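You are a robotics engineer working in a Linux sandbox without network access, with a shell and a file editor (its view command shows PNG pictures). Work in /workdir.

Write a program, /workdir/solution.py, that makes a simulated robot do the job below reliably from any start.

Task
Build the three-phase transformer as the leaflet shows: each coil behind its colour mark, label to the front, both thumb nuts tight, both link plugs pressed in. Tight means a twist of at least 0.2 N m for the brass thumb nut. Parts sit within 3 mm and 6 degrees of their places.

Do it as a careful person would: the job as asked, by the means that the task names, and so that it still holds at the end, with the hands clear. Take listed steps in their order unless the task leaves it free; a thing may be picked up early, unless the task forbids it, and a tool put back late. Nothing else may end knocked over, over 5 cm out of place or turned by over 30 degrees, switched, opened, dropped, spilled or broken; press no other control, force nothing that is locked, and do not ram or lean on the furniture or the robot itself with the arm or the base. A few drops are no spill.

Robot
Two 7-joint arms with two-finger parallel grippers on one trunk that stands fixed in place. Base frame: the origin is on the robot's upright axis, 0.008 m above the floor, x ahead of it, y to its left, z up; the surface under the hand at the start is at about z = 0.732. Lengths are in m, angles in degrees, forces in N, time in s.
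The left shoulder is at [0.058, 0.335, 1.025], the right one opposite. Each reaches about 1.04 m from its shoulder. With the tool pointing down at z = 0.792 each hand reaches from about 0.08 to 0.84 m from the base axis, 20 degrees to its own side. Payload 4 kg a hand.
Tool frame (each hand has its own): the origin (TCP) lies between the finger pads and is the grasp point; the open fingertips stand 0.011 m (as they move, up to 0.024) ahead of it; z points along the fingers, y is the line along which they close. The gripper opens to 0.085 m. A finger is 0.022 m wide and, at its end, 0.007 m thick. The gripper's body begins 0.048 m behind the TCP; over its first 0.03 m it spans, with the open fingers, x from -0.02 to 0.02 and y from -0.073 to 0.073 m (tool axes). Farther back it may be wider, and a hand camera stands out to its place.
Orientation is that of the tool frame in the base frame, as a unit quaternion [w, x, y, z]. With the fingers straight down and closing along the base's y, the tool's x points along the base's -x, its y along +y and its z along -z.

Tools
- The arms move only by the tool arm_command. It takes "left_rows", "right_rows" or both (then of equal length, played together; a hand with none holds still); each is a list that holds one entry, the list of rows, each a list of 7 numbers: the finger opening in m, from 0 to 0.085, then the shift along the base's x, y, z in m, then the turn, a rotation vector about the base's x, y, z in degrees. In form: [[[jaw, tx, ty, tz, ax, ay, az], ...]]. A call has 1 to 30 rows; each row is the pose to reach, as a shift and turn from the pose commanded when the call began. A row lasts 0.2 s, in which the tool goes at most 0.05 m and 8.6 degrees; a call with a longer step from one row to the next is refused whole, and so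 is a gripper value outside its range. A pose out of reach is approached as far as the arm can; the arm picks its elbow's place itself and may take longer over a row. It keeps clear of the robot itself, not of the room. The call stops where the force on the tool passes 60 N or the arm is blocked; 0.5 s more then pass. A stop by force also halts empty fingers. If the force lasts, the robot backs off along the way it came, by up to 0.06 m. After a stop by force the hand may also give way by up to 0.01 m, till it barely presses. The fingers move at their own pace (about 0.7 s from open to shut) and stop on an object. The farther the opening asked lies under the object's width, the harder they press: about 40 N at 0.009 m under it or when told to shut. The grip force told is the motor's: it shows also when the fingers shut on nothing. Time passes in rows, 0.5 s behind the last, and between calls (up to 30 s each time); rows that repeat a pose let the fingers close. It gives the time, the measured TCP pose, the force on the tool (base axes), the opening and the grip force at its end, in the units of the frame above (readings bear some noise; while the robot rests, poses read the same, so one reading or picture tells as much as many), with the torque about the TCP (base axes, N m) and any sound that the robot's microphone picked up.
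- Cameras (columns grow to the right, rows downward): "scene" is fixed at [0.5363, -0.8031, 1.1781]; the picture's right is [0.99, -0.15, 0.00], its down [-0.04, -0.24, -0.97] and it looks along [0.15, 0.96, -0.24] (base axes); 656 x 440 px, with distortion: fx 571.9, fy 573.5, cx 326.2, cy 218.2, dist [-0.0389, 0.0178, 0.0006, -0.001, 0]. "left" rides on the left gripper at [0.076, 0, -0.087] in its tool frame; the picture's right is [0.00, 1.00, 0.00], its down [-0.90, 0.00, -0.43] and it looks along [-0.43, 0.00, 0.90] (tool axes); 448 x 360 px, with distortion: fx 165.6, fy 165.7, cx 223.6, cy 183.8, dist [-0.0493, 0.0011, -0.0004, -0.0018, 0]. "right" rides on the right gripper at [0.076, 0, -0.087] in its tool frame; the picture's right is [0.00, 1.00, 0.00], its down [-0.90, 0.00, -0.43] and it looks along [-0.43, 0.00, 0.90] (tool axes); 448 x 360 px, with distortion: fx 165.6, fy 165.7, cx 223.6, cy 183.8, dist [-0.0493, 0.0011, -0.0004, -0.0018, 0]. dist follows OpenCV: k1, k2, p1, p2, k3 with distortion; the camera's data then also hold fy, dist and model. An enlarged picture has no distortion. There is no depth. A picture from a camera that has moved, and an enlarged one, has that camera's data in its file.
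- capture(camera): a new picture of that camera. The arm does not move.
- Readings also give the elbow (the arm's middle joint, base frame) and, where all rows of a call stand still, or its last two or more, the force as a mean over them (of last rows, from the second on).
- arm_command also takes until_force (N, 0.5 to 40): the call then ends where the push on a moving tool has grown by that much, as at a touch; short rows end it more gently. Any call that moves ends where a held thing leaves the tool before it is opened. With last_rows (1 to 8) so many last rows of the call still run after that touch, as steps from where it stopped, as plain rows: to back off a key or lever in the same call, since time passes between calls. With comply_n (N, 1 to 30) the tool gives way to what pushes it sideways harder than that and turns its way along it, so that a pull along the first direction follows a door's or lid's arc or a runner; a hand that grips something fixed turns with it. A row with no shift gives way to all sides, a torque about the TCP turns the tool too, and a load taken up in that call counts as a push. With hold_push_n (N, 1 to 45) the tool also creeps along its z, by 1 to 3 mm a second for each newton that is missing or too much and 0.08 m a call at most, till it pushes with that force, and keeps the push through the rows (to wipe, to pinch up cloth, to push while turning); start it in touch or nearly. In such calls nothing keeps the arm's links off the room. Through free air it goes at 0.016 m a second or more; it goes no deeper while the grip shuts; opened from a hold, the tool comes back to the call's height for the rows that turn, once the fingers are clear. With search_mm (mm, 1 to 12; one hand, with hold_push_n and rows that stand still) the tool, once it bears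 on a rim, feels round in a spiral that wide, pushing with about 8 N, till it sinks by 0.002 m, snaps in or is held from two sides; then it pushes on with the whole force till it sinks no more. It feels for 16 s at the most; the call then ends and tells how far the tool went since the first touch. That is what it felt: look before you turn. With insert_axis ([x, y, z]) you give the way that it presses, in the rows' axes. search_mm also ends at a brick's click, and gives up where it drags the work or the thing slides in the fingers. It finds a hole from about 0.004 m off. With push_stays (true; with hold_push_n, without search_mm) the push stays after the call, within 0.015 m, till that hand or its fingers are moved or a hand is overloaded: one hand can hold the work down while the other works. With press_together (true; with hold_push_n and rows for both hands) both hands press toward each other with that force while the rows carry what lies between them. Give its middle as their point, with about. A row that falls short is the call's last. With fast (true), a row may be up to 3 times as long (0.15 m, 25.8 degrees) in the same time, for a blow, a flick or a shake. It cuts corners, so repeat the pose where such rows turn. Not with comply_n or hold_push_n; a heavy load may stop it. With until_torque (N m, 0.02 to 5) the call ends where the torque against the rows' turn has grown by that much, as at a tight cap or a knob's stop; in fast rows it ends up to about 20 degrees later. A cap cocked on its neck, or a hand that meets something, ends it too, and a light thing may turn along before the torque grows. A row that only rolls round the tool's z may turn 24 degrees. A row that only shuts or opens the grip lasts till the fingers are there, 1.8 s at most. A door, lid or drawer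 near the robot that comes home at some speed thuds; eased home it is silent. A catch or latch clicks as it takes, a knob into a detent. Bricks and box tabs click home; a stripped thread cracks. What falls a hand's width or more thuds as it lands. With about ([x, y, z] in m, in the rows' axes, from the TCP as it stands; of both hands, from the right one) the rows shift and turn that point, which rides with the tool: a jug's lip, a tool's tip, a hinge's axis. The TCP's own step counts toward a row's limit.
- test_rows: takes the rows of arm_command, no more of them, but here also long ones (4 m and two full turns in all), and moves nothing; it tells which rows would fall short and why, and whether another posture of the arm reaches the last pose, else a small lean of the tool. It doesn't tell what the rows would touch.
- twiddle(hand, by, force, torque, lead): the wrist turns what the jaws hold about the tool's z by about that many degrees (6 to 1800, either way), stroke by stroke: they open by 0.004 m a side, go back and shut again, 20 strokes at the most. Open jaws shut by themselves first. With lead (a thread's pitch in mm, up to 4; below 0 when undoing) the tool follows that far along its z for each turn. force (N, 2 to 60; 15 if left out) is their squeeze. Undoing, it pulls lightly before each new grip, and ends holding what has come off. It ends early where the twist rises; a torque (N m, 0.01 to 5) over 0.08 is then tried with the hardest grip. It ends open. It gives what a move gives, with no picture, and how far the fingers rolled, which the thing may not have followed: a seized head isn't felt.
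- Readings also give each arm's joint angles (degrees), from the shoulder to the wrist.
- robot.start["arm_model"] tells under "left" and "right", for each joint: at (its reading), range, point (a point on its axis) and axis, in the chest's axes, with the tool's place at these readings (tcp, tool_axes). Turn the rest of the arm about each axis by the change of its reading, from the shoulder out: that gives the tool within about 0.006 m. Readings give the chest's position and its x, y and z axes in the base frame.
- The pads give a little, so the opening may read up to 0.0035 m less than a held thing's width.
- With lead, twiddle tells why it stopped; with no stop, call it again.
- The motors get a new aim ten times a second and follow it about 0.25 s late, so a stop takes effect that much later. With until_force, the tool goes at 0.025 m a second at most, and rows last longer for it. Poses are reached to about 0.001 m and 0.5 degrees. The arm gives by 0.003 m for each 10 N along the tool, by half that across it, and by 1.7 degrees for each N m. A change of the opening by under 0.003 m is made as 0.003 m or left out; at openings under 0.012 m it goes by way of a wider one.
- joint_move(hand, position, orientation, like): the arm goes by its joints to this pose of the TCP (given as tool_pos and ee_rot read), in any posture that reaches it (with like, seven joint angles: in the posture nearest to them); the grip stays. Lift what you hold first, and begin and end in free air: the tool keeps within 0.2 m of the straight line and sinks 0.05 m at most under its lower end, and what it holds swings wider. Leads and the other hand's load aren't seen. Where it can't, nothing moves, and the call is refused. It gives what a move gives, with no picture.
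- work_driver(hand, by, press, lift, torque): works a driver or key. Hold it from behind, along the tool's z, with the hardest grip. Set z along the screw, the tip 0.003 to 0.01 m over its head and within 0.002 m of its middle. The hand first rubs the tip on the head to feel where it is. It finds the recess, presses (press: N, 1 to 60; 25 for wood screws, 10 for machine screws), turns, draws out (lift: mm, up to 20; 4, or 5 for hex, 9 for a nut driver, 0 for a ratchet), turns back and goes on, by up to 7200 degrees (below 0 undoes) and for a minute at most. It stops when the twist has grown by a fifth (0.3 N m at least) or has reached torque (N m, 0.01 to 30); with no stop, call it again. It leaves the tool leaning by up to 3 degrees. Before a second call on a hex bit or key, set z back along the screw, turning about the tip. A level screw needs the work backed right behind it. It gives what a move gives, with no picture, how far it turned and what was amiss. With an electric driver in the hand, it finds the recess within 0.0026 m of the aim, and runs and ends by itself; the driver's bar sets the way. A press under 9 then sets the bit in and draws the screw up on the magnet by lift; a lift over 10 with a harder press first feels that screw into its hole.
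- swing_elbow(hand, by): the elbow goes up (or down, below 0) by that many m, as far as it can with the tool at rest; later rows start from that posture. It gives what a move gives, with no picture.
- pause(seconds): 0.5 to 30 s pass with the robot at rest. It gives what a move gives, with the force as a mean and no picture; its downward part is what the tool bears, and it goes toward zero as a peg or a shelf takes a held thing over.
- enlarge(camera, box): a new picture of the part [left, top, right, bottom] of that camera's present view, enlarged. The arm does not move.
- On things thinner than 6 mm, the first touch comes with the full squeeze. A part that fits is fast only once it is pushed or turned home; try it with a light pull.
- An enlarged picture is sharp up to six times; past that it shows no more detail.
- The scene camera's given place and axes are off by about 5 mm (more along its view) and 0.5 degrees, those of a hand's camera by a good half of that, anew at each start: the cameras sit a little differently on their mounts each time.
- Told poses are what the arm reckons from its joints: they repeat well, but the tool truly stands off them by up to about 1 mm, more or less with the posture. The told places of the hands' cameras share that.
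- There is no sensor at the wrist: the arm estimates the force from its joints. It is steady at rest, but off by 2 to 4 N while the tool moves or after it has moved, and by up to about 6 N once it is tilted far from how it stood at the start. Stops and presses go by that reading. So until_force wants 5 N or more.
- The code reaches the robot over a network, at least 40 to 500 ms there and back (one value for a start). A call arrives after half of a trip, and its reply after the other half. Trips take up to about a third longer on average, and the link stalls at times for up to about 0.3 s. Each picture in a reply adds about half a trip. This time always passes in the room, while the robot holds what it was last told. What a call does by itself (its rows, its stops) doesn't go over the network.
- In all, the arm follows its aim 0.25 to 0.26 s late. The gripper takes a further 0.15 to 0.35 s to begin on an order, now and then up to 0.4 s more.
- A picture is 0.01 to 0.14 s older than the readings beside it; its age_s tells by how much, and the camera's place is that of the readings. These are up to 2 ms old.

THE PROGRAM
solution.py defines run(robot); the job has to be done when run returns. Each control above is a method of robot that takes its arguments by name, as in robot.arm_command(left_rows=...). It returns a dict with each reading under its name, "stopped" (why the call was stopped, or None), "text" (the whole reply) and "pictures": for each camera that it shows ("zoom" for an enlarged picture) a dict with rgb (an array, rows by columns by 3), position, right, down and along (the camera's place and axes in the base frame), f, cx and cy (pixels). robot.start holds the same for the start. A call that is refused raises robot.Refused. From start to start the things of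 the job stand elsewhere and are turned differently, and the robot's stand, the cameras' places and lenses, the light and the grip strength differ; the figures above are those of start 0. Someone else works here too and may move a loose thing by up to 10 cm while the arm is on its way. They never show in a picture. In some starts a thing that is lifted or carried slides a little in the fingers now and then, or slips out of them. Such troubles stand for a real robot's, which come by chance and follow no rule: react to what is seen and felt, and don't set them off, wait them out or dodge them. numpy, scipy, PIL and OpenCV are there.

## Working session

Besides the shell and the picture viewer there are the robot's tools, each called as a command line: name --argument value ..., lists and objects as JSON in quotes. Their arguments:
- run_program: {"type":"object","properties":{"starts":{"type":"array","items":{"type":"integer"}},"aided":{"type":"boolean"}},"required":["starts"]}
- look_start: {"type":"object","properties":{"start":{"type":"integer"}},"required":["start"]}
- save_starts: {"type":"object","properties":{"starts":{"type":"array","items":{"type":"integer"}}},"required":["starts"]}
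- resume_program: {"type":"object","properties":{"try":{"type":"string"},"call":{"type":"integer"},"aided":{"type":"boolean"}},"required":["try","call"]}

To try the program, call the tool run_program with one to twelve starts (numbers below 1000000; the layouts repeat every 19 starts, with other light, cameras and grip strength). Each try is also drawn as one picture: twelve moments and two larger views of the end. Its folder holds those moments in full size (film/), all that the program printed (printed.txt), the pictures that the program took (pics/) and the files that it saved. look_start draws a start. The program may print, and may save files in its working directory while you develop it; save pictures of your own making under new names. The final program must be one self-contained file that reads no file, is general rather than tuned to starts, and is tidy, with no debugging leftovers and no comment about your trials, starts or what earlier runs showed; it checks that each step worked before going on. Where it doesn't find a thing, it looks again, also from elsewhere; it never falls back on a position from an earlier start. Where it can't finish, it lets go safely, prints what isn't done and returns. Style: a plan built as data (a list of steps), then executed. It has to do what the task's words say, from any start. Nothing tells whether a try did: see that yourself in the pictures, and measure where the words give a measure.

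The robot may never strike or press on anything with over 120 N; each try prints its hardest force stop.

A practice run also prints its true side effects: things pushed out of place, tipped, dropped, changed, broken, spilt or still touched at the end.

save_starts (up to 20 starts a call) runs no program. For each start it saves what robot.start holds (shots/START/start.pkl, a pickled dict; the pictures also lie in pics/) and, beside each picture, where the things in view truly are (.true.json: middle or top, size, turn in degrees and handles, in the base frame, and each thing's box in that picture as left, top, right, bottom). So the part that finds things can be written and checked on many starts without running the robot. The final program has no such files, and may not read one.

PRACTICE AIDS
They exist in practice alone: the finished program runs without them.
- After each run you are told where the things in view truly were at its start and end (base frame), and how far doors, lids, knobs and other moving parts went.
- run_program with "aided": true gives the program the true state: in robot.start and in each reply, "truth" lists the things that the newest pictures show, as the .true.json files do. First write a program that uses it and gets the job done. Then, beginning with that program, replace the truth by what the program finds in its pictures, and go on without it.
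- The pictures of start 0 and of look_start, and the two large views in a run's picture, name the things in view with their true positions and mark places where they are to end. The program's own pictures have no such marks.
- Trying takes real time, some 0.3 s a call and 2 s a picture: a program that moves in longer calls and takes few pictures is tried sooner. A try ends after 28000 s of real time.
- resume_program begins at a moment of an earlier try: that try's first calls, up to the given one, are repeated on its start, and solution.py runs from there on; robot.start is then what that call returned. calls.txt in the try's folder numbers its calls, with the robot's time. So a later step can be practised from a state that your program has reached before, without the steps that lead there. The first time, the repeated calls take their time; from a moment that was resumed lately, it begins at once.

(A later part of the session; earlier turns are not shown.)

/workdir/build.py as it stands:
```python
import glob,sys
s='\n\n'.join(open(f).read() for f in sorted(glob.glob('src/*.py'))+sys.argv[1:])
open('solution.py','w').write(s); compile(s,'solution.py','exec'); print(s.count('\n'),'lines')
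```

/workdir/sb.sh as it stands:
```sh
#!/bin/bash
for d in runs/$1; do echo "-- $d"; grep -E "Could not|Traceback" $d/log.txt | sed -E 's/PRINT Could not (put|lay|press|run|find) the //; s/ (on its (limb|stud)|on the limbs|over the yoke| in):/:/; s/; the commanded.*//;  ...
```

run_program --starts '[2007,2008,2009,2010,2011,2012,2013,2014,2015,2016,2017,2018]' --aided true

```text
start 2007: the program ran to its end; ended at 1169 s after 424 calls; force stops 0; side effects: none; picture: runs/055_start2007/film.png
truly, at the start (base frame, m): yellow coil middle [0.631, 0.465, 0.763], turned -72.0 degrees; green coil middle [0.769, 0.428, 0.763], turned -27.0 degrees; red coil middle [0.513, 0.473, 0.763], turned -71.0 degrees; iron yoke middle [0.605, 0.586, 0.749], turned -146.0 degrees; clamp bar middle [0.819, 0.225, 0.745], turned -63.0 degrees; brass thumb nut middle [0.701, 0.106, 0.745], turned -86.0 degrees; link plug middle [0.6, 0.112, 0.764], turned -83.0 degrees; brass thumb nut middle [0.765, 0.075, 0.745], turned 153.0 degrees; link plug middle [0.649, 0.118, 0.764], turned -83.0 degrees; transformer base middle [0.628, 0.302, 0.805], turned -83.0 degrees
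truly, at the end (base frame, m): yellow coil middle [0.641, 0.366, 0.801], turned -84.0 degrees; green coil middle [0.648, 0.304, 0.801], turned -84.0 degrees; red coil middle [0.655, 0.243, 0.801], turned -83.0 degrees; iron yoke middle [0.648, 0.304, 0.843], turned 96.0 degrees; clamp bar middle [0.648, 0.304, 0.853], turned -84.0 degrees; brass thumb nut middle [0.636, 0.4, 0.868], turned 51.0 degrees; link plug middle [0.575, 0.323, 0.774], turned 97.0 degrees; brass thumb nut middle [0.659, 0.208, 0.868], turned -136.0 degrees; link plug middle [0.581, 0.269, 0.774], turned -83.0 degrees; transformer base middle [0.628, 0.302, 0.805], turned -83.0 degrees
[424 p137 t1169] PRINT The transformer is built. | setbacks 2 real 1584

start 2008: the program ran to its end; ended at 1263 s after 428 calls; force stops 0; side effects: none; picture: runs/055_start2008/film.png
truly, at the start (base frame, m): yellow coil middle [0.587, 0.461, 0.771], turned -79.0 degrees; green coil middle [0.726, 0.49, 0.771], turned -77.0 degrees; red coil middle [0.508, 0.463, 0.771], turned -93.0 degrees; iron yoke middle [0.389, 0.419, 0.757], turned -38.0 degrees; clamp bar middle [0.726, 0.332, 0.752], turned -63.0 degrees; brass thumb nut middle [0.758, 0.108, 0.753], turned -107.0 degrees; link plug middle [0.551, 0.06, 0.771], turned -85.0 degrees; brass thumb nut middle [0.678, 0.01, 0.753], turned -81.0 degrees; link plug middle [0.601, 0.064, 0.771], turned -85.0 degrees; blue plug-in relay middle [0.563, -0.183, 0.765], turned -77.0 degrees; transformer base middle [0.584, 0.249, 0.812], turned -85.0 degrees; orange plug-in relay middle [0.635, -0.177, 0.765], turned -95.0 degrees; orange plug-in relay middle [0.557, -0.119, 0.765], turned -91.0 degrees; fuse cartridge middle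 [0.707, -0.17, 0.77], turned -85.0 degrees
truly, at the end (base frame, m): yellow coil middle [0.598, 0.313, 0.809], turned -85.0 degrees; green coil middle [0.604, 0.251, 0.809], turned -85.0 degrees; red coil middle [0.61, 0.189, 0.809], turned -85.0 degrees; iron yoke middle [0.605, 0.251, 0.851], turned -85.0 degrees; clamp bar middle [0.604, 0.251, 0.86], turned -85.0 degrees; brass thumb nut middle [0.595, 0.347, 0.876], turned 150.0 degrees; link plug middle [0.536, 0.217, 0.782], turned 95.0 degrees; brass thumb nut middle [0.613, 0.154, 0.876], turned 21.0 degrees; link plug middle [0.532, 0.271, 0.782], turned -85.0 degrees; transformer base middle [0.584, 0.249, 0.812], turned -85.0 degrees
[428 p140 t1263] PRINT The transformer is built. | setbacks 2 real 1697

start 2009: the program ran to its end; ended at 1376 s after 480 calls; force stops 0; side effects: none; picture: runs/055_start2009/film.png
truly, at the start (base frame, m): yellow coil middle [0.614, 0.623, 0.772], turned -75.0 degrees; green coil middle [0.687, 0.645, 0.772], turned -158.0 degrees; red coil middle [0.49, 0.573, 0.772], turned 12.0 degrees; iron yoke middle [0.613, 0.795, 0.758], turned -31.0 degrees; clamp bar middle [0.776, 0.5, 0.753], turned 109.0 degrees; brass thumb nut middle [0.752, 0.343, 0.754], turned -132.0 degrees; link plug middle [0.625, 0.217, 0.76], turned 69.0 degrees; brass thumb nut middle [0.768, 0.231, 0.754], turned -71.0 degrees; link plug middle [0.658, 0.24, 0.772], turned -80.0 degrees; transformer base middle [0.627, 0.423, 0.813], turned -80.0 degrees; orange plug-in relay middle [0.628, 0.054, 0.766], turned -86.0 degrees; blue plug-in relay middle [0.639, -0.009, 0.766], turned -72.0 degrees; green terminal block middle [0.617, 0.119, 0.761],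 turned -74.0 degrees; blue plug-in relay middle [0.699, 0.066, 0.766], turned -75.0 degrees; orange plug-in relay middle [0.71, 0.002, 0.766], turned -90.0 degrees; orange terminal block middle [0.688, 0.131, 0.761], turned -87.0 degrees
truly, at the end (base frame, m): yellow coil middle [0.637, 0.487, 0.81], turned -80.0 degrees; green coil middle [0.647, 0.426, 0.81], turned -81.0 degrees; red coil middle [0.658, 0.365, 0.81], turned -81.0 degrees; iron yoke middle [0.648, 0.426, 0.852], turned -81.0 degrees; clamp bar middle [0.647, 0.426, 0.861], turned 99.0 degrees; brass thumb nut middle [0.631, 0.522, 0.877], turned 118.0 degrees; link plug middle [0.582, 0.388, 0.782], turned 99.0 degrees; brass thumb nut middle [0.663, 0.33, 0.876], turned 82.0 degrees; link plug middle [0.573, 0.441, 0.782], turned -80.0 degrees; transformer base middle [0.627, 0.423, 0.813], turned -80.0 degrees
[480 p153 t1376] PRINT The transformer is built. | setbacks 1 real 1792

start 2010: the program ran to its end; ended at 1344 s after 460 calls; force stops 0; side effects: none; picture: runs/055_start2010/film.png
truly, at the start (base frame, m): yellow coil middle [0.642, 0.484, 0.771], turned -72.0 degrees; green coil middle [0.782, 0.437, 0.771], turned -77.0 degrees; red coil middle [0.546, 0.469, 0.771], turned -20.0 degrees; iron yoke middle [0.443, 0.37, 0.757], turned 65.0 degrees; clamp bar middle [0.768, 0.227, 0.753], turned 85.0 degrees; brass thumb nut middle [0.674, 0.04, 0.753], turned 133.0 degrees; link plug middle [0.471, 0.104, 0.752], turned 26.0 degrees; brass thumb nut middle [0.757, 0.072, 0.753], turned -89.0 degrees; link plug middle [0.615, 0.063, 0.772], turned -89.0 degrees; green terminal block middle [0.556, -0.051, 0.76], turned -83.0 degrees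; orange plug-in relay middle [0.557, -0.117, 0.766], turned -95.0 degrees; blue plug-in relay middle [0.558, -0.181, 0.766], turned -81.0 degrees; transformer base middle [0.613, 0.248, 0.813], turned -89.0 degrees; orange terminal block middle [0.628, -0.05, 0.76], turned -96.0 degrees; blue plug-in relay middle [0.629, -0.116, 0.766], turned -84.0 degrees; orange plug-in relay middle [0.629, -0.18, 0.766], turned -99.0 degrees
truly, at the end (base frame, m): yellow coil middle [0.633, 0.31, 0.809], turned -90.0 degrees; green coil middle [0.634, 0.248, 0.809], turned -89.0 degrees; red coil middle [0.635, 0.185, 0.809], turned -90.0 degrees; iron yoke middle [0.634, 0.247, 0.851], turned -90.0 degrees; clamp bar middle [0.634, 0.248, 0.861], turned 90.0 degrees; brass thumb nut middle [0.634, 0.151, 0.876], turned -77.0 degrees; link plug middle [0.564, 0.221, 0.782], turned 90.0 degrees; brass thumb nut middle [0.633, 0.345, 0.876], turned 49.0 degrees; link plug middle [0.563, 0.274, 0.782], turned -89.0 degrees; green practice plug middle [0.18, 0.708, 0.752], turned 1.0 degrees
[460 p145 t1343] PRINT The transformer is built. | setbacks 1 real 1816

start 2011: the program ran to its end; ended at 1163 s after 398 calls; force stops 0; side effects: none; picture: runs/055_start2011/film.png
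truly, at the start (base frame, m): yellow coil middle [0.557, 0.652, 0.77], turned 2.0 degrees; green coil middle [0.702, 0.672, 0.77], turned -37.0 degrees; red coil middle [0.367, 0.494, 0.77], turned -101.0 degrees; iron yoke middle [0.423, 0.686, 0.756], turned -167.0 degrees; clamp bar middle [0.708, 0.501, 0.752], turned 73.0 degrees; brass thumb nut middle [0.652, 0.243, 0.752], turned -93.0 degrees; link plug middle [0.546, 0.241, 0.771], turned -79.0 degrees; brass thumb nut middle [0.739, 0.287, 0.752], turned -136.0 degrees; link plug middle [0.595, 0.25, 0.771], turned -79.0 degrees; orange plug-in relay middle [0.569, 0.063, 0.765], turned -85.0 degrees; blue plug-in relay middle [0.581, 0.0, 0.765], turned -71.0 degrees; green terminal block middle [0.557, 0.128, 0.759], turned -73.0 degrees; blue plug-in relay middle [0.64, 0.076, 0.765], turned -74.0 degrees; transformer base middle [0.56, 0.432, 0.812], turned -79.0 degrees; orange plug-in relay middle [0.652, 0.013, 0.765], turned -89.0 degrees; orange terminal block middle [0.627, 0.141, 0.759], turned -86.0 degrees
truly, at the end (base frame, m): yellow coil middle [0.569, 0.496, 0.808], turned -79.0 degrees; green coil middle [0.58, 0.436, 0.808], turned -79.0 degrees; red coil middle [0.591, 0.375, 0.808], turned -79.0 degrees; iron yoke middle [0.581, 0.436, 0.85], turned -80.0 degrees; clamp bar middle [0.581, 0.437, 0.86], turned 100.0 degrees; brass thumb nut middle [0.598, 0.34, 0.875], turned 51.0 degrees; link plug middle [0.516, 0.396, 0.781], turned 101.0 degrees; brass thumb nut middle [0.562, 0.531, 0.875], turned -8.0 degrees; link plug middle [0.506, 0.449, 0.781], turned 101.0 degrees; transformer base middle [0.56, 0.432, 0.812], turned -79.0 degrees
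[398 p131 t1163] PRINT The transformer is built. | setbacks 0 real 1636

start 2012: the program ran to its end; ended at 1221 s after 448 calls; force stops 0; side effects: none; picture: runs/055_start2012/film.png
truly, at the start (base frame, m): yellow coil middle [0.749, 0.332, 0.773], turned 164.0 degrees; green coil middle [0.86, 0.212, 0.773], turned -60.0 degrees; red coil middle [0.601, 0.32, 0.773], turned -144.0 degrees; iron yoke middle [0.731, 0.442, 0.759], turned 0.0 degrees; clamp bar middle [0.835, 0.021, 0.755], turned -99.0 degrees; brass thumb nut middle [0.723, -0.044, 0.755], turned -105.0 degrees; link plug middle [0.602, -0.045, 0.774], turned -101.0 degrees; brass thumb nut middle [0.746, -0.122, 0.755], turned -74.0 degrees; link plug middle [0.651, -0.055, 0.774], turned -101.0 degrees; green terminal block middle [0.572, -0.155, 0.762], turned -95.0 degrees; orange plug-in relay middle [0.559, -0.22, 0.768], turned -107.0 degrees; orange terminal block middle [0.642, -0.168, 0.762], turned -108.0 degrees; blue plug-in relay middle [0.548, -0.282, 0.768], turned -93.0 degrees; blue plug-in relay middle [0.63, -0.233, 0.768], turned -96.0 degrees; orange plug-in relay middle [0.618, -0.296, 0.768], turned -111.0 degrees; transformer base middle [0.685, 0.127, 0.815], turned -101.0 degrees
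truly, at the end (base frame, m): yellow coil middle [0.716, 0.185, 0.811], turned -101.0 degrees; green coil middle [0.704, 0.124, 0.811], turned -101.0 degrees; red coil middle [0.694, 0.063, 0.811], turned -101.0 degrees; iron yoke middle [0.704, 0.123, 0.853], turned -101.0 degrees; clamp bar middle [0.704, 0.123, 0.863], turned -101.0 degrees; brass thumb nut middle [0.723, 0.219, 0.878], turned -91.0 degrees; link plug middle [0.641, 0.163, 0.784], turned 79.0 degrees; brass thumb nut middle [0.687, 0.028, 0.878], turned -45.0 degrees; link plug middle [0.631, 0.11, 0.784], turned -101.0 degrees; green practice plug middle [0.349, 0.663, 0.753], turned -11.0 degrees; blue plug-in relay middle [0.548, -0.282, 0.768], turned -93.0 degrees; orange plug-in relay middle [0.618, -0.296, 0.768], turned -111.0 degrees; orange plug-in relay middle [0.559, -0.22, 0.768], turned -107.0 degrees
[448 p140 t1220] PRINT The transformer is built. | setbacks 0 real 1661

start 2013: the program ran to its end; ended at 1202 s after 426 calls; force stops 0; side effects: none; picture: runs/055_start2013/film.png
truly, at the start (base frame, m): yellow coil middle [0.561, 0.427, 0.756], turned -95.0 degrees; green coil middle [0.742, 0.39, 0.756], turned -74.0 degrees; red coil middle [0.407, 0.281, 0.756], turned -84.0 degrees; iron yoke middle [0.682, 0.266, 0.742], turned 95.0 degrees; clamp bar middle [0.754, 0.228, 0.738], turned -79.0 degrees; brass thumb nut middle [0.625, 0.012, 0.738], turned -82.0 degrees; link plug middle [0.501, 0.028, 0.739], turned -87.0 degrees; brass thumb nut middle [0.697, 0.03, 0.738], turned -104.0 degrees; link plug middle [0.575, 0.038, 0.757], turned -85.0 degrees; green terminal block middle [0.525, -0.079, 0.745], turned -79.0 degrees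; orange plug-in relay middle [0.53, -0.145, 0.751], turned -91.0 degrees; orange terminal block middle [0.596, -0.073, 0.745], turned -92.0 degrees; blue plug-in relay middle [0.536, -0.209, 0.751], turned -77.0 degrees; blue plug-in relay middle [0.602, -0.139, 0.751], turned -80.0 degrees; transformer base middle [0.56, 0.222, 0.798], turned -85.0 degrees; orange plug-in relay middle [0.607, -0.203, 0.751], turned -95.0 degrees
truly, at the end (base frame, m): yellow coil middle [0.575, 0.287, 0.794], turned -85.0 degrees; green coil middle [0.58, 0.224, 0.794], turned -86.0 degrees; red coil middle [0.585, 0.162, 0.794], turned -85.0 degrees; iron yoke middle [0.58, 0.224, 0.836], turned 95.0 degrees; clamp bar middle [0.581, 0.225, 0.846], turned -85.0 degrees; brass thumb nut middle [0.572, 0.321, 0.861], turned -164.0 degrees; link plug middle [0.512, 0.192, 0.767], turned 95.0 degrees; brass thumb nut middle [0.588, 0.127, 0.861], turned 102.0 degrees; link plug middle [0.508, 0.245, 0.767], turned 95.0 degrees
[426 p140 t1202] PRINT The transformer is built. | setbacks 2 real 1785

start 2014: the program ran to its end; ended at 1284 s after 476 calls; force stops 0; side effects: none; picture: runs/055_start2014/film.png
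truly, at the start (base frame, m): yellow coil middle [0.697, 0.554, 0.757], turned -66.0 degrees; green coil middle [0.857, 0.495, 0.757], turned -74.0 degrees; red coil middle [0.524, 0.408, 0.757], turned -92.0 degrees; iron yoke middle [0.634, 0.616, 0.743], turned 14.0 degrees; clamp bar middle [0.695, 0.733, 0.739], turned -168.0 degrees; brass thumb nut middle [0.834, 0.241, 0.739], turned -91.0 degrees; link plug middle [0.714, 0.175, 0.746], turned 113.0 degrees; brass thumb nut middle [0.796, 0.144, 0.739], turned -116.0 degrees; link plug middle [0.744, 0.188, 0.758], turned -78.0 degrees; green terminal block middle [0.709, 0.065, 0.746], turned -72.0 degrees; orange plug-in relay middle [0.723, 0.0, 0.752], turned -84.0 degrees; blue plug-in relay middle [0.737, -0.063, 0.752], turned -70.0 degrees
truly, at the end (base frame, m): yellow coil middle [0.712, 0.434, 0.795], turned -78.0 degrees; green coil middle [0.726, 0.373, 0.795], turned -78.0 degrees; red coil middle [0.739, 0.312, 0.795], turned -78.0 degrees; iron yoke middle [0.726, 0.372, 0.837], turned -78.0 degrees; clamp bar middle [0.726, 0.372, 0.847], turned 102.0 degrees; brass thumb nut middle [0.705, 0.468, 0.862], turned 139.0 degrees; link plug middle [0.662, 0.332, 0.768], turned 102.0 degrees; brass thumb nut middle [0.745, 0.278, 0.862], turned -172.0 degrees; link plug middle [0.651, 0.384, 0.768], turned -78.0 degrees; green practice plug middle [0.189, 0.733, 0.738], turned 12.0 degrees
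[476 p149 t1284] PRINT The transformer is built. | setbacks 0 real 1820

start 2015: the program ran to its end; ended at 1239 s after 407 calls; force stops 0; side effects: none; picture: runs/055_start2015/film.png
truly, at the start (base frame, m): yellow coil middle [0.565, 0.49, 0.759], turned -94.0 degrees; green coil middle [0.657, 0.498, 0.759], turned -124.0 degrees; red coil middle [0.457, 0.417, 0.759], turned -103.0 degrees; iron yoke middle [0.578, 0.648, 0.745], turned 105.0 degrees; clamp bar middle [0.708, 0.245, 0.741], turned -95.0 degrees; brass thumb nut middle [0.618, 0.068, 0.741], turned 151.0 degrees; link plug middle [0.513, 0.058, 0.76], turned -87.0 degrees; brass thumb nut middle [0.715, 0.043, 0.741], turned -89.0 degrees; link plug middle [0.563, 0.061, 0.76], turned -87.0 degrees; blue plug-in relay middle [0.516, -0.185, 0.754], turned -79.0 degrees; orange plug-in relay middle [0.588, -0.181, 0.754], turned -97.0 degrees; transformer base middle [0.552, 0.245, 0.801], turned -87.0 degrees
truly, at the end (base frame, m): yellow coil middle [0.57, 0.309, 0.797], turned -87.0 degrees; green coil middle [0.572, 0.246, 0.797], turned -87.0 degrees; red coil middle [0.577, 0.184, 0.797], turned -87.0 degrees; iron yoke middle [0.573, 0.246, 0.839], turned -87.0 degrees; clamp bar middle [0.573, 0.246, 0.849], turned -86.0 degrees; brass thumb nut middle [0.567, 0.343, 0.864], turned 45.0 degrees; link plug middle [0.501, 0.269, 0.77], turned 93.0 degrees; brass thumb nut middle [0.578, 0.15, 0.864], turned 118.0 degrees; link plug middle [0.504, 0.215, 0.77], turned -87.0 degrees; transformer base middle [0.552, 0.245, 0.801], turned -87.0 degrees; green practice plug middle [0.098, 0.685, 0.74], turned 3.0 degrees
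[407 p132 t1239] PRINT The transformer is built. | setbacks 1 real 1753

start 2016: the program ran to its end; ended at 1309 s after 422 calls; force stops 0; side effects: none; picture: runs/055_start2016/film.png
truly, at the start (base frame, m): yellow coil middle [0.639, 0.477, 0.775], turned 94.0 degrees; green coil middle [0.733, 0.428, 0.775], turned -131.0 degrees; red coil middle [0.549, 0.483, 0.775], turned -109.0 degrees; iron yoke middle [0.658, 0.592, 0.761], turned -33.0 degrees; clamp bar middle [0.73, 0.236, 0.757], turned -110.0 degrees; brass thumb nut middle [0.633, 0.072, 0.757], turned -95.0 degrees; link plug middle [0.535, 0.077, 0.776], turned -90.0 degrees; brass thumb nut middle [0.73, 0.045, 0.757], turned -76.0 degrees; link plug middle [0.585, 0.077, 0.776], turned -90.0 degrees; transformer base middle [0.586, 0.262, 0.817], turned -90.0 degrees; blue plug-in relay middle [0.523, -0.166, 0.77], turned -82.0 degrees; orange plug-in relay middle [0.595, -0.166, 0.77], turned -100.0 degrees; burnt coil middle [0.568, -0.823, 0.766], turned -82.0 degrees; fuse cartridge middle [0.668, -0.167, 0.774], turned -90.0 degrees
truly, at the end (base frame, m): yellow coil middle [0.607, 0.324, 0.813], turned -90.0 degrees; green coil middle [0.606, 0.262, 0.813], turned -90.0 degrees; red coil middle [0.606, 0.199, 0.813], turned -90.0 degrees; iron yoke middle [0.607, 0.26, 0.855], turned -90.0 degrees; clamp bar middle [0.607, 0.261, 0.865], turned 90.0 degrees; brass thumb nut middle [0.606, 0.165, 0.88], turned -163.0 degrees; link plug middle [0.537, 0.289, 0.786], turned 90.0 degrees; brass thumb nut middle [0.607, 0.359, 0.88], turned 84.0 degrees; link plug middle [0.536, 0.235, 0.787], turned -90.0 degrees; transformer base middle [0.586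, 0.262, 0.817], turned -90.0 degrees
[422 p135 t1309] PRINT The transformer is built. | setbacks 2 real 1703

start 2017: the program ran to its end; ended at 1265 s after 460 calls; force stops 0; side effects: none; picture: runs/055_start2017/film.png
truly, at the start (base frame, m): yellow coil middle [0.68, 0.32, 0.771], turned -101.0 degrees; green coil middle [0.639, 0.484, 0.771], turned 3.0 degrees; red coil middle [0.549, 0.434, 0.771], turned -65.0 degrees; iron yoke middle [0.512, 0.597, 0.757], turned -158.0 degrees; clamp bar middle [0.752, 0.317, 0.753], turned -90.0 degrees; brass thumb nut middle [0.685, 0.175, 0.753], turned -46.0 degrees; link plug middle [0.505, 0.029, 0.772], turned -89.0 degrees; brass thumb nut middle [0.7, 0.037, 0.753], turned -115.0 degrees; link plug middle [0.555, 0.03, 0.772], turned -89.0 degrees; green terminal block middle [0.497, -0.084, 0.76], turned -83.0 degrees; orange plug-in relay middle [0.498, -0.15, 0.766], turned -95.0 degrees; orange terminal block middle [0.569, -0.083, 0.76], turned -96.0 degrees; blue plug-in relay middle [0.57, -0.149, 0.766], turned -84.0 degrees; blue plug-in relay middle [0.499, -0.214, 0.766], turned -81.0 degrees; fuse cartridge middle [0.642, -0.084, 0.77], turned -89.0 degrees; orange plug-in relay middle [0.571, -0.213, 0.766], turned -99.0 degrees
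truly, at the end (base frame, m): yellow coil middle [0.572, 0.277, 0.809], turned -89.0 degrees; green coil middle [0.573, 0.215, 0.809], turned -89.0 degrees; red coil middle [0.574, 0.153, 0.809], turned -89.0 degrees; iron yoke middle [0.573, 0.215, 0.851], turned 91.0 degrees; clamp bar middle [0.573, 0.216, 0.861], turned -89.0 degrees; brass thumb nut middle [0.571, 0.312, 0.876], turned 78.0 degrees; link plug middle [0.502, 0.241, 0.782], turned 91.0 degrees; brass thumb nut middle [0.573, 0.118, 0.876], turned 22.0 degrees; link plug middle [0.503, 0.187, 0.782], turned -89.0 degrees; blue plug-in relay middle [0.499, -0.214, 0.766], turned -81.0 degrees; transformer base middle [0.552, 0.215, 0.813], turned -89.0 degrees
[460 p145 t1265] PRINT The transformer is built. | setbacks 1 real 1694

start 2018: the program ran to its end; ended at 1204 s after 435 calls; force stops 0; side effects: none; picture: runs/055_start2018/film.png
truly, at the start (base frame, m): yellow coil middle [0.568, 0.449, 0.77], turned -78.0 degrees; green coil middle [0.648, 0.486, 0.77], turned -143.0 degrees; red coil middle [0.41, 0.31, 0.77], turned -75.0 degrees; iron yoke middle [0.511, 0.577, 0.756], turned -137.0 degrees; clamp bar middle [0.722, 0.287, 0.751], turned -90.0 degrees; brass thumb nut middle [0.753, 0.115, 0.752], turned -179.0 degrees; link plug middle [0.532, 0.07, 0.77], turned -84.0 degrees; brass thumb nut middle [0.641, 0.04, 0.752], turned -77.0 degrees; link plug middle [0.582, 0.075, 0.77], turned -84.0 degrees; green terminal block middle [0.534, -0.044, 0.759], turned -78.0 degrees; orange plug-in relay middle [0.542, -0.109, 0.764], turned -90.0 degrees; orange terminal block middle [0.606, -0.036, 0.759], turned -91.0 degrees; blue plug-in relay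 middle [0.549, -0.173, 0.764], turned -76.0 degrees; blue plug-in relay middle [0.613, -0.101, 0.764], turned -79.0 degrees; orange plug-in relay middle [0.62, -0.165, 0.764], turned -94.0 degrees; fuse cartridge middle [0.679, -0.03, 0.769], turned -84.0 degrees
truly, at the end (base frame, m): yellow coil middle [0.575, 0.323, 0.808], turned -84.0 degrees; green coil middle [0.582, 0.262, 0.808], turned -84.0 degrees; red coil middle [0.589, 0.199, 0.808], turned -84.0 degrees; iron yoke middle [0.582, 0.261, 0.85], turned 96.0 degrees; clamp bar middle [0.582, 0.261, 0.859], turned -84.0 degrees; brass thumb nut middle [0.571, 0.358, 0.875], turned 132.0 degrees; link plug middle [0.515, 0.227, 0.78], turned 96.0 degrees; brass thumb nut middle [0.592, 0.165, 0.875], turned 123.0 degrees; link plug middle [0.509, 0.28, 0.78], turned 96.0 degrees; transformer base middle [0.562, 0.259, 0.811], turned -84.0 degrees; green practice plug middle [0.084, 0.674, 0.75], turned 6.0 degrees
[435 p141 t1204] PRINT The transformer is built. | setbacks 1 real 1733
```

```bash
cd /workdir && ./sb.sh '055_*' 110 | grep -v '^--' | cut -d']' -f2 | sed 's/(row [0-9]* ://' | sort | uniq -c; for d in runs/055_*; do echo -n "$(grep -c 'PRESS.*\*' $d/log.txt)/$(grep -c 'twiddle.*torque asked' $d/log.txt) "; done; echo; grep -l Traceback runs/05[45]_*/log.txt; python3 build.py; awk 'length>120{print FNR": "length}' solution.py; grep -c -E "truth|_log|open\(" solution.py; cp solution.py final_v6.py
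```

```text
      1  green coil: the green coil isn't seen under the fingers
      1  left nut: the fingers missed the nut
      1  left plug in: MEE  the held thing left the tool
      1  right nut: MEE  the held thing left the tool
      2  right plug in: the fingers missed the plug
      3  yellow coil: MEE  the held thing left the tool
      1  yellow coil: the fingers missed the yellow coil
      1  yellow coil: the yellow coil isn't seen under the fingers
      1  yoke: MEE  the held thing left the tool
      1  yoke: the iron yoke isn't seen under the fingers
2/4 1/4 2/4 1/4 2/4 2/4 2/4 2/4 2/4 2/4 2/4 2/4 
2093 lines
0
```

```bash
cd /workdir && for s in 2008 2010; do echo $s; grep -E "PRESS|snap|sink .* gap" runs/055_start$s/log.txt | tail -7 | cut -c1-150; done
```

```text
2008
[382 p129 t1162]   arm_command {'until_force': 15} | stop: row 4 (left hand): TOUCH | {'heard': 'snap'} [522.9 269.  800.7] F [1.7, 2.5, -0.8] M [-0.2
[382 p129 t1162] sink 15 gap 0.3 [ 1.7  2.5 -0.8]
[386 p129 t1168] PRESS grip 6(1,0.0)>0.3 10(2,0.1)>0.2 15(3,0.1)>0.2 -0(2,0.0)>0.3
[415 p139 t1225] sink 7 gap 8.7 [-1.3 -0.5 -0.9]
[417 p139 t1244] sink 15 gap 4.3 [-0.3 -0.5 -1.9]
[420 p139 t1250]   arm_command {} | stop: None | {'heard': 'snap'} [536.3 216.8 803.7] F [-4.4, 1.2, 26.4] M [0.18, 0.49, 0.2] w 0.0307 46.7
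[421 p139 t1251] PRESS grip 13(4,0.1)>4.3 24(6,0.1)>4.3 28(4,0.3)>0.3* 2(0,0.4)>0.3
2010
[344 p116 t1062] sink 15 gap 4.6 [0.7 0.7 0.4]
[348 p116 t1070]   arm_command {} | stop: None | {'heard': 'snap'} [553.2 274.1 800.7] F [-5.2, 1.4, 35.2] M [-0.19, -0.2, -0.15] w 0.0308 42.8
[349 p116 t1072] PRESS grip 11(3,0.0)>4.5 22(6,0.2)>4.3 31(7,0.2)>3.3 35(6,0.1)>-0.6* -1(3,0.2)>-0.6
[447 p144 t1305] sink 7 gap 7.8 [-0.2 -1.2  0.4]
[449 p144 t1324]   arm_command {'until_force': 15} | stop: row 4 (left hand): TOUCH | {'heard': 'snap'} [545.2 220.8 803.3] F [-1.6, -0.7, 2.1] M [0.1
[449 p144 t1324] sink 15 gap -0.5 [-1.6 -0.7  2.1]
[453 p144 t1330] PRESS grip 8(3,0.1)>-0.6 11(2,0.3)>-0.7 15(3,0.4)>-0.8 0(2,0.3)>-0.7
```

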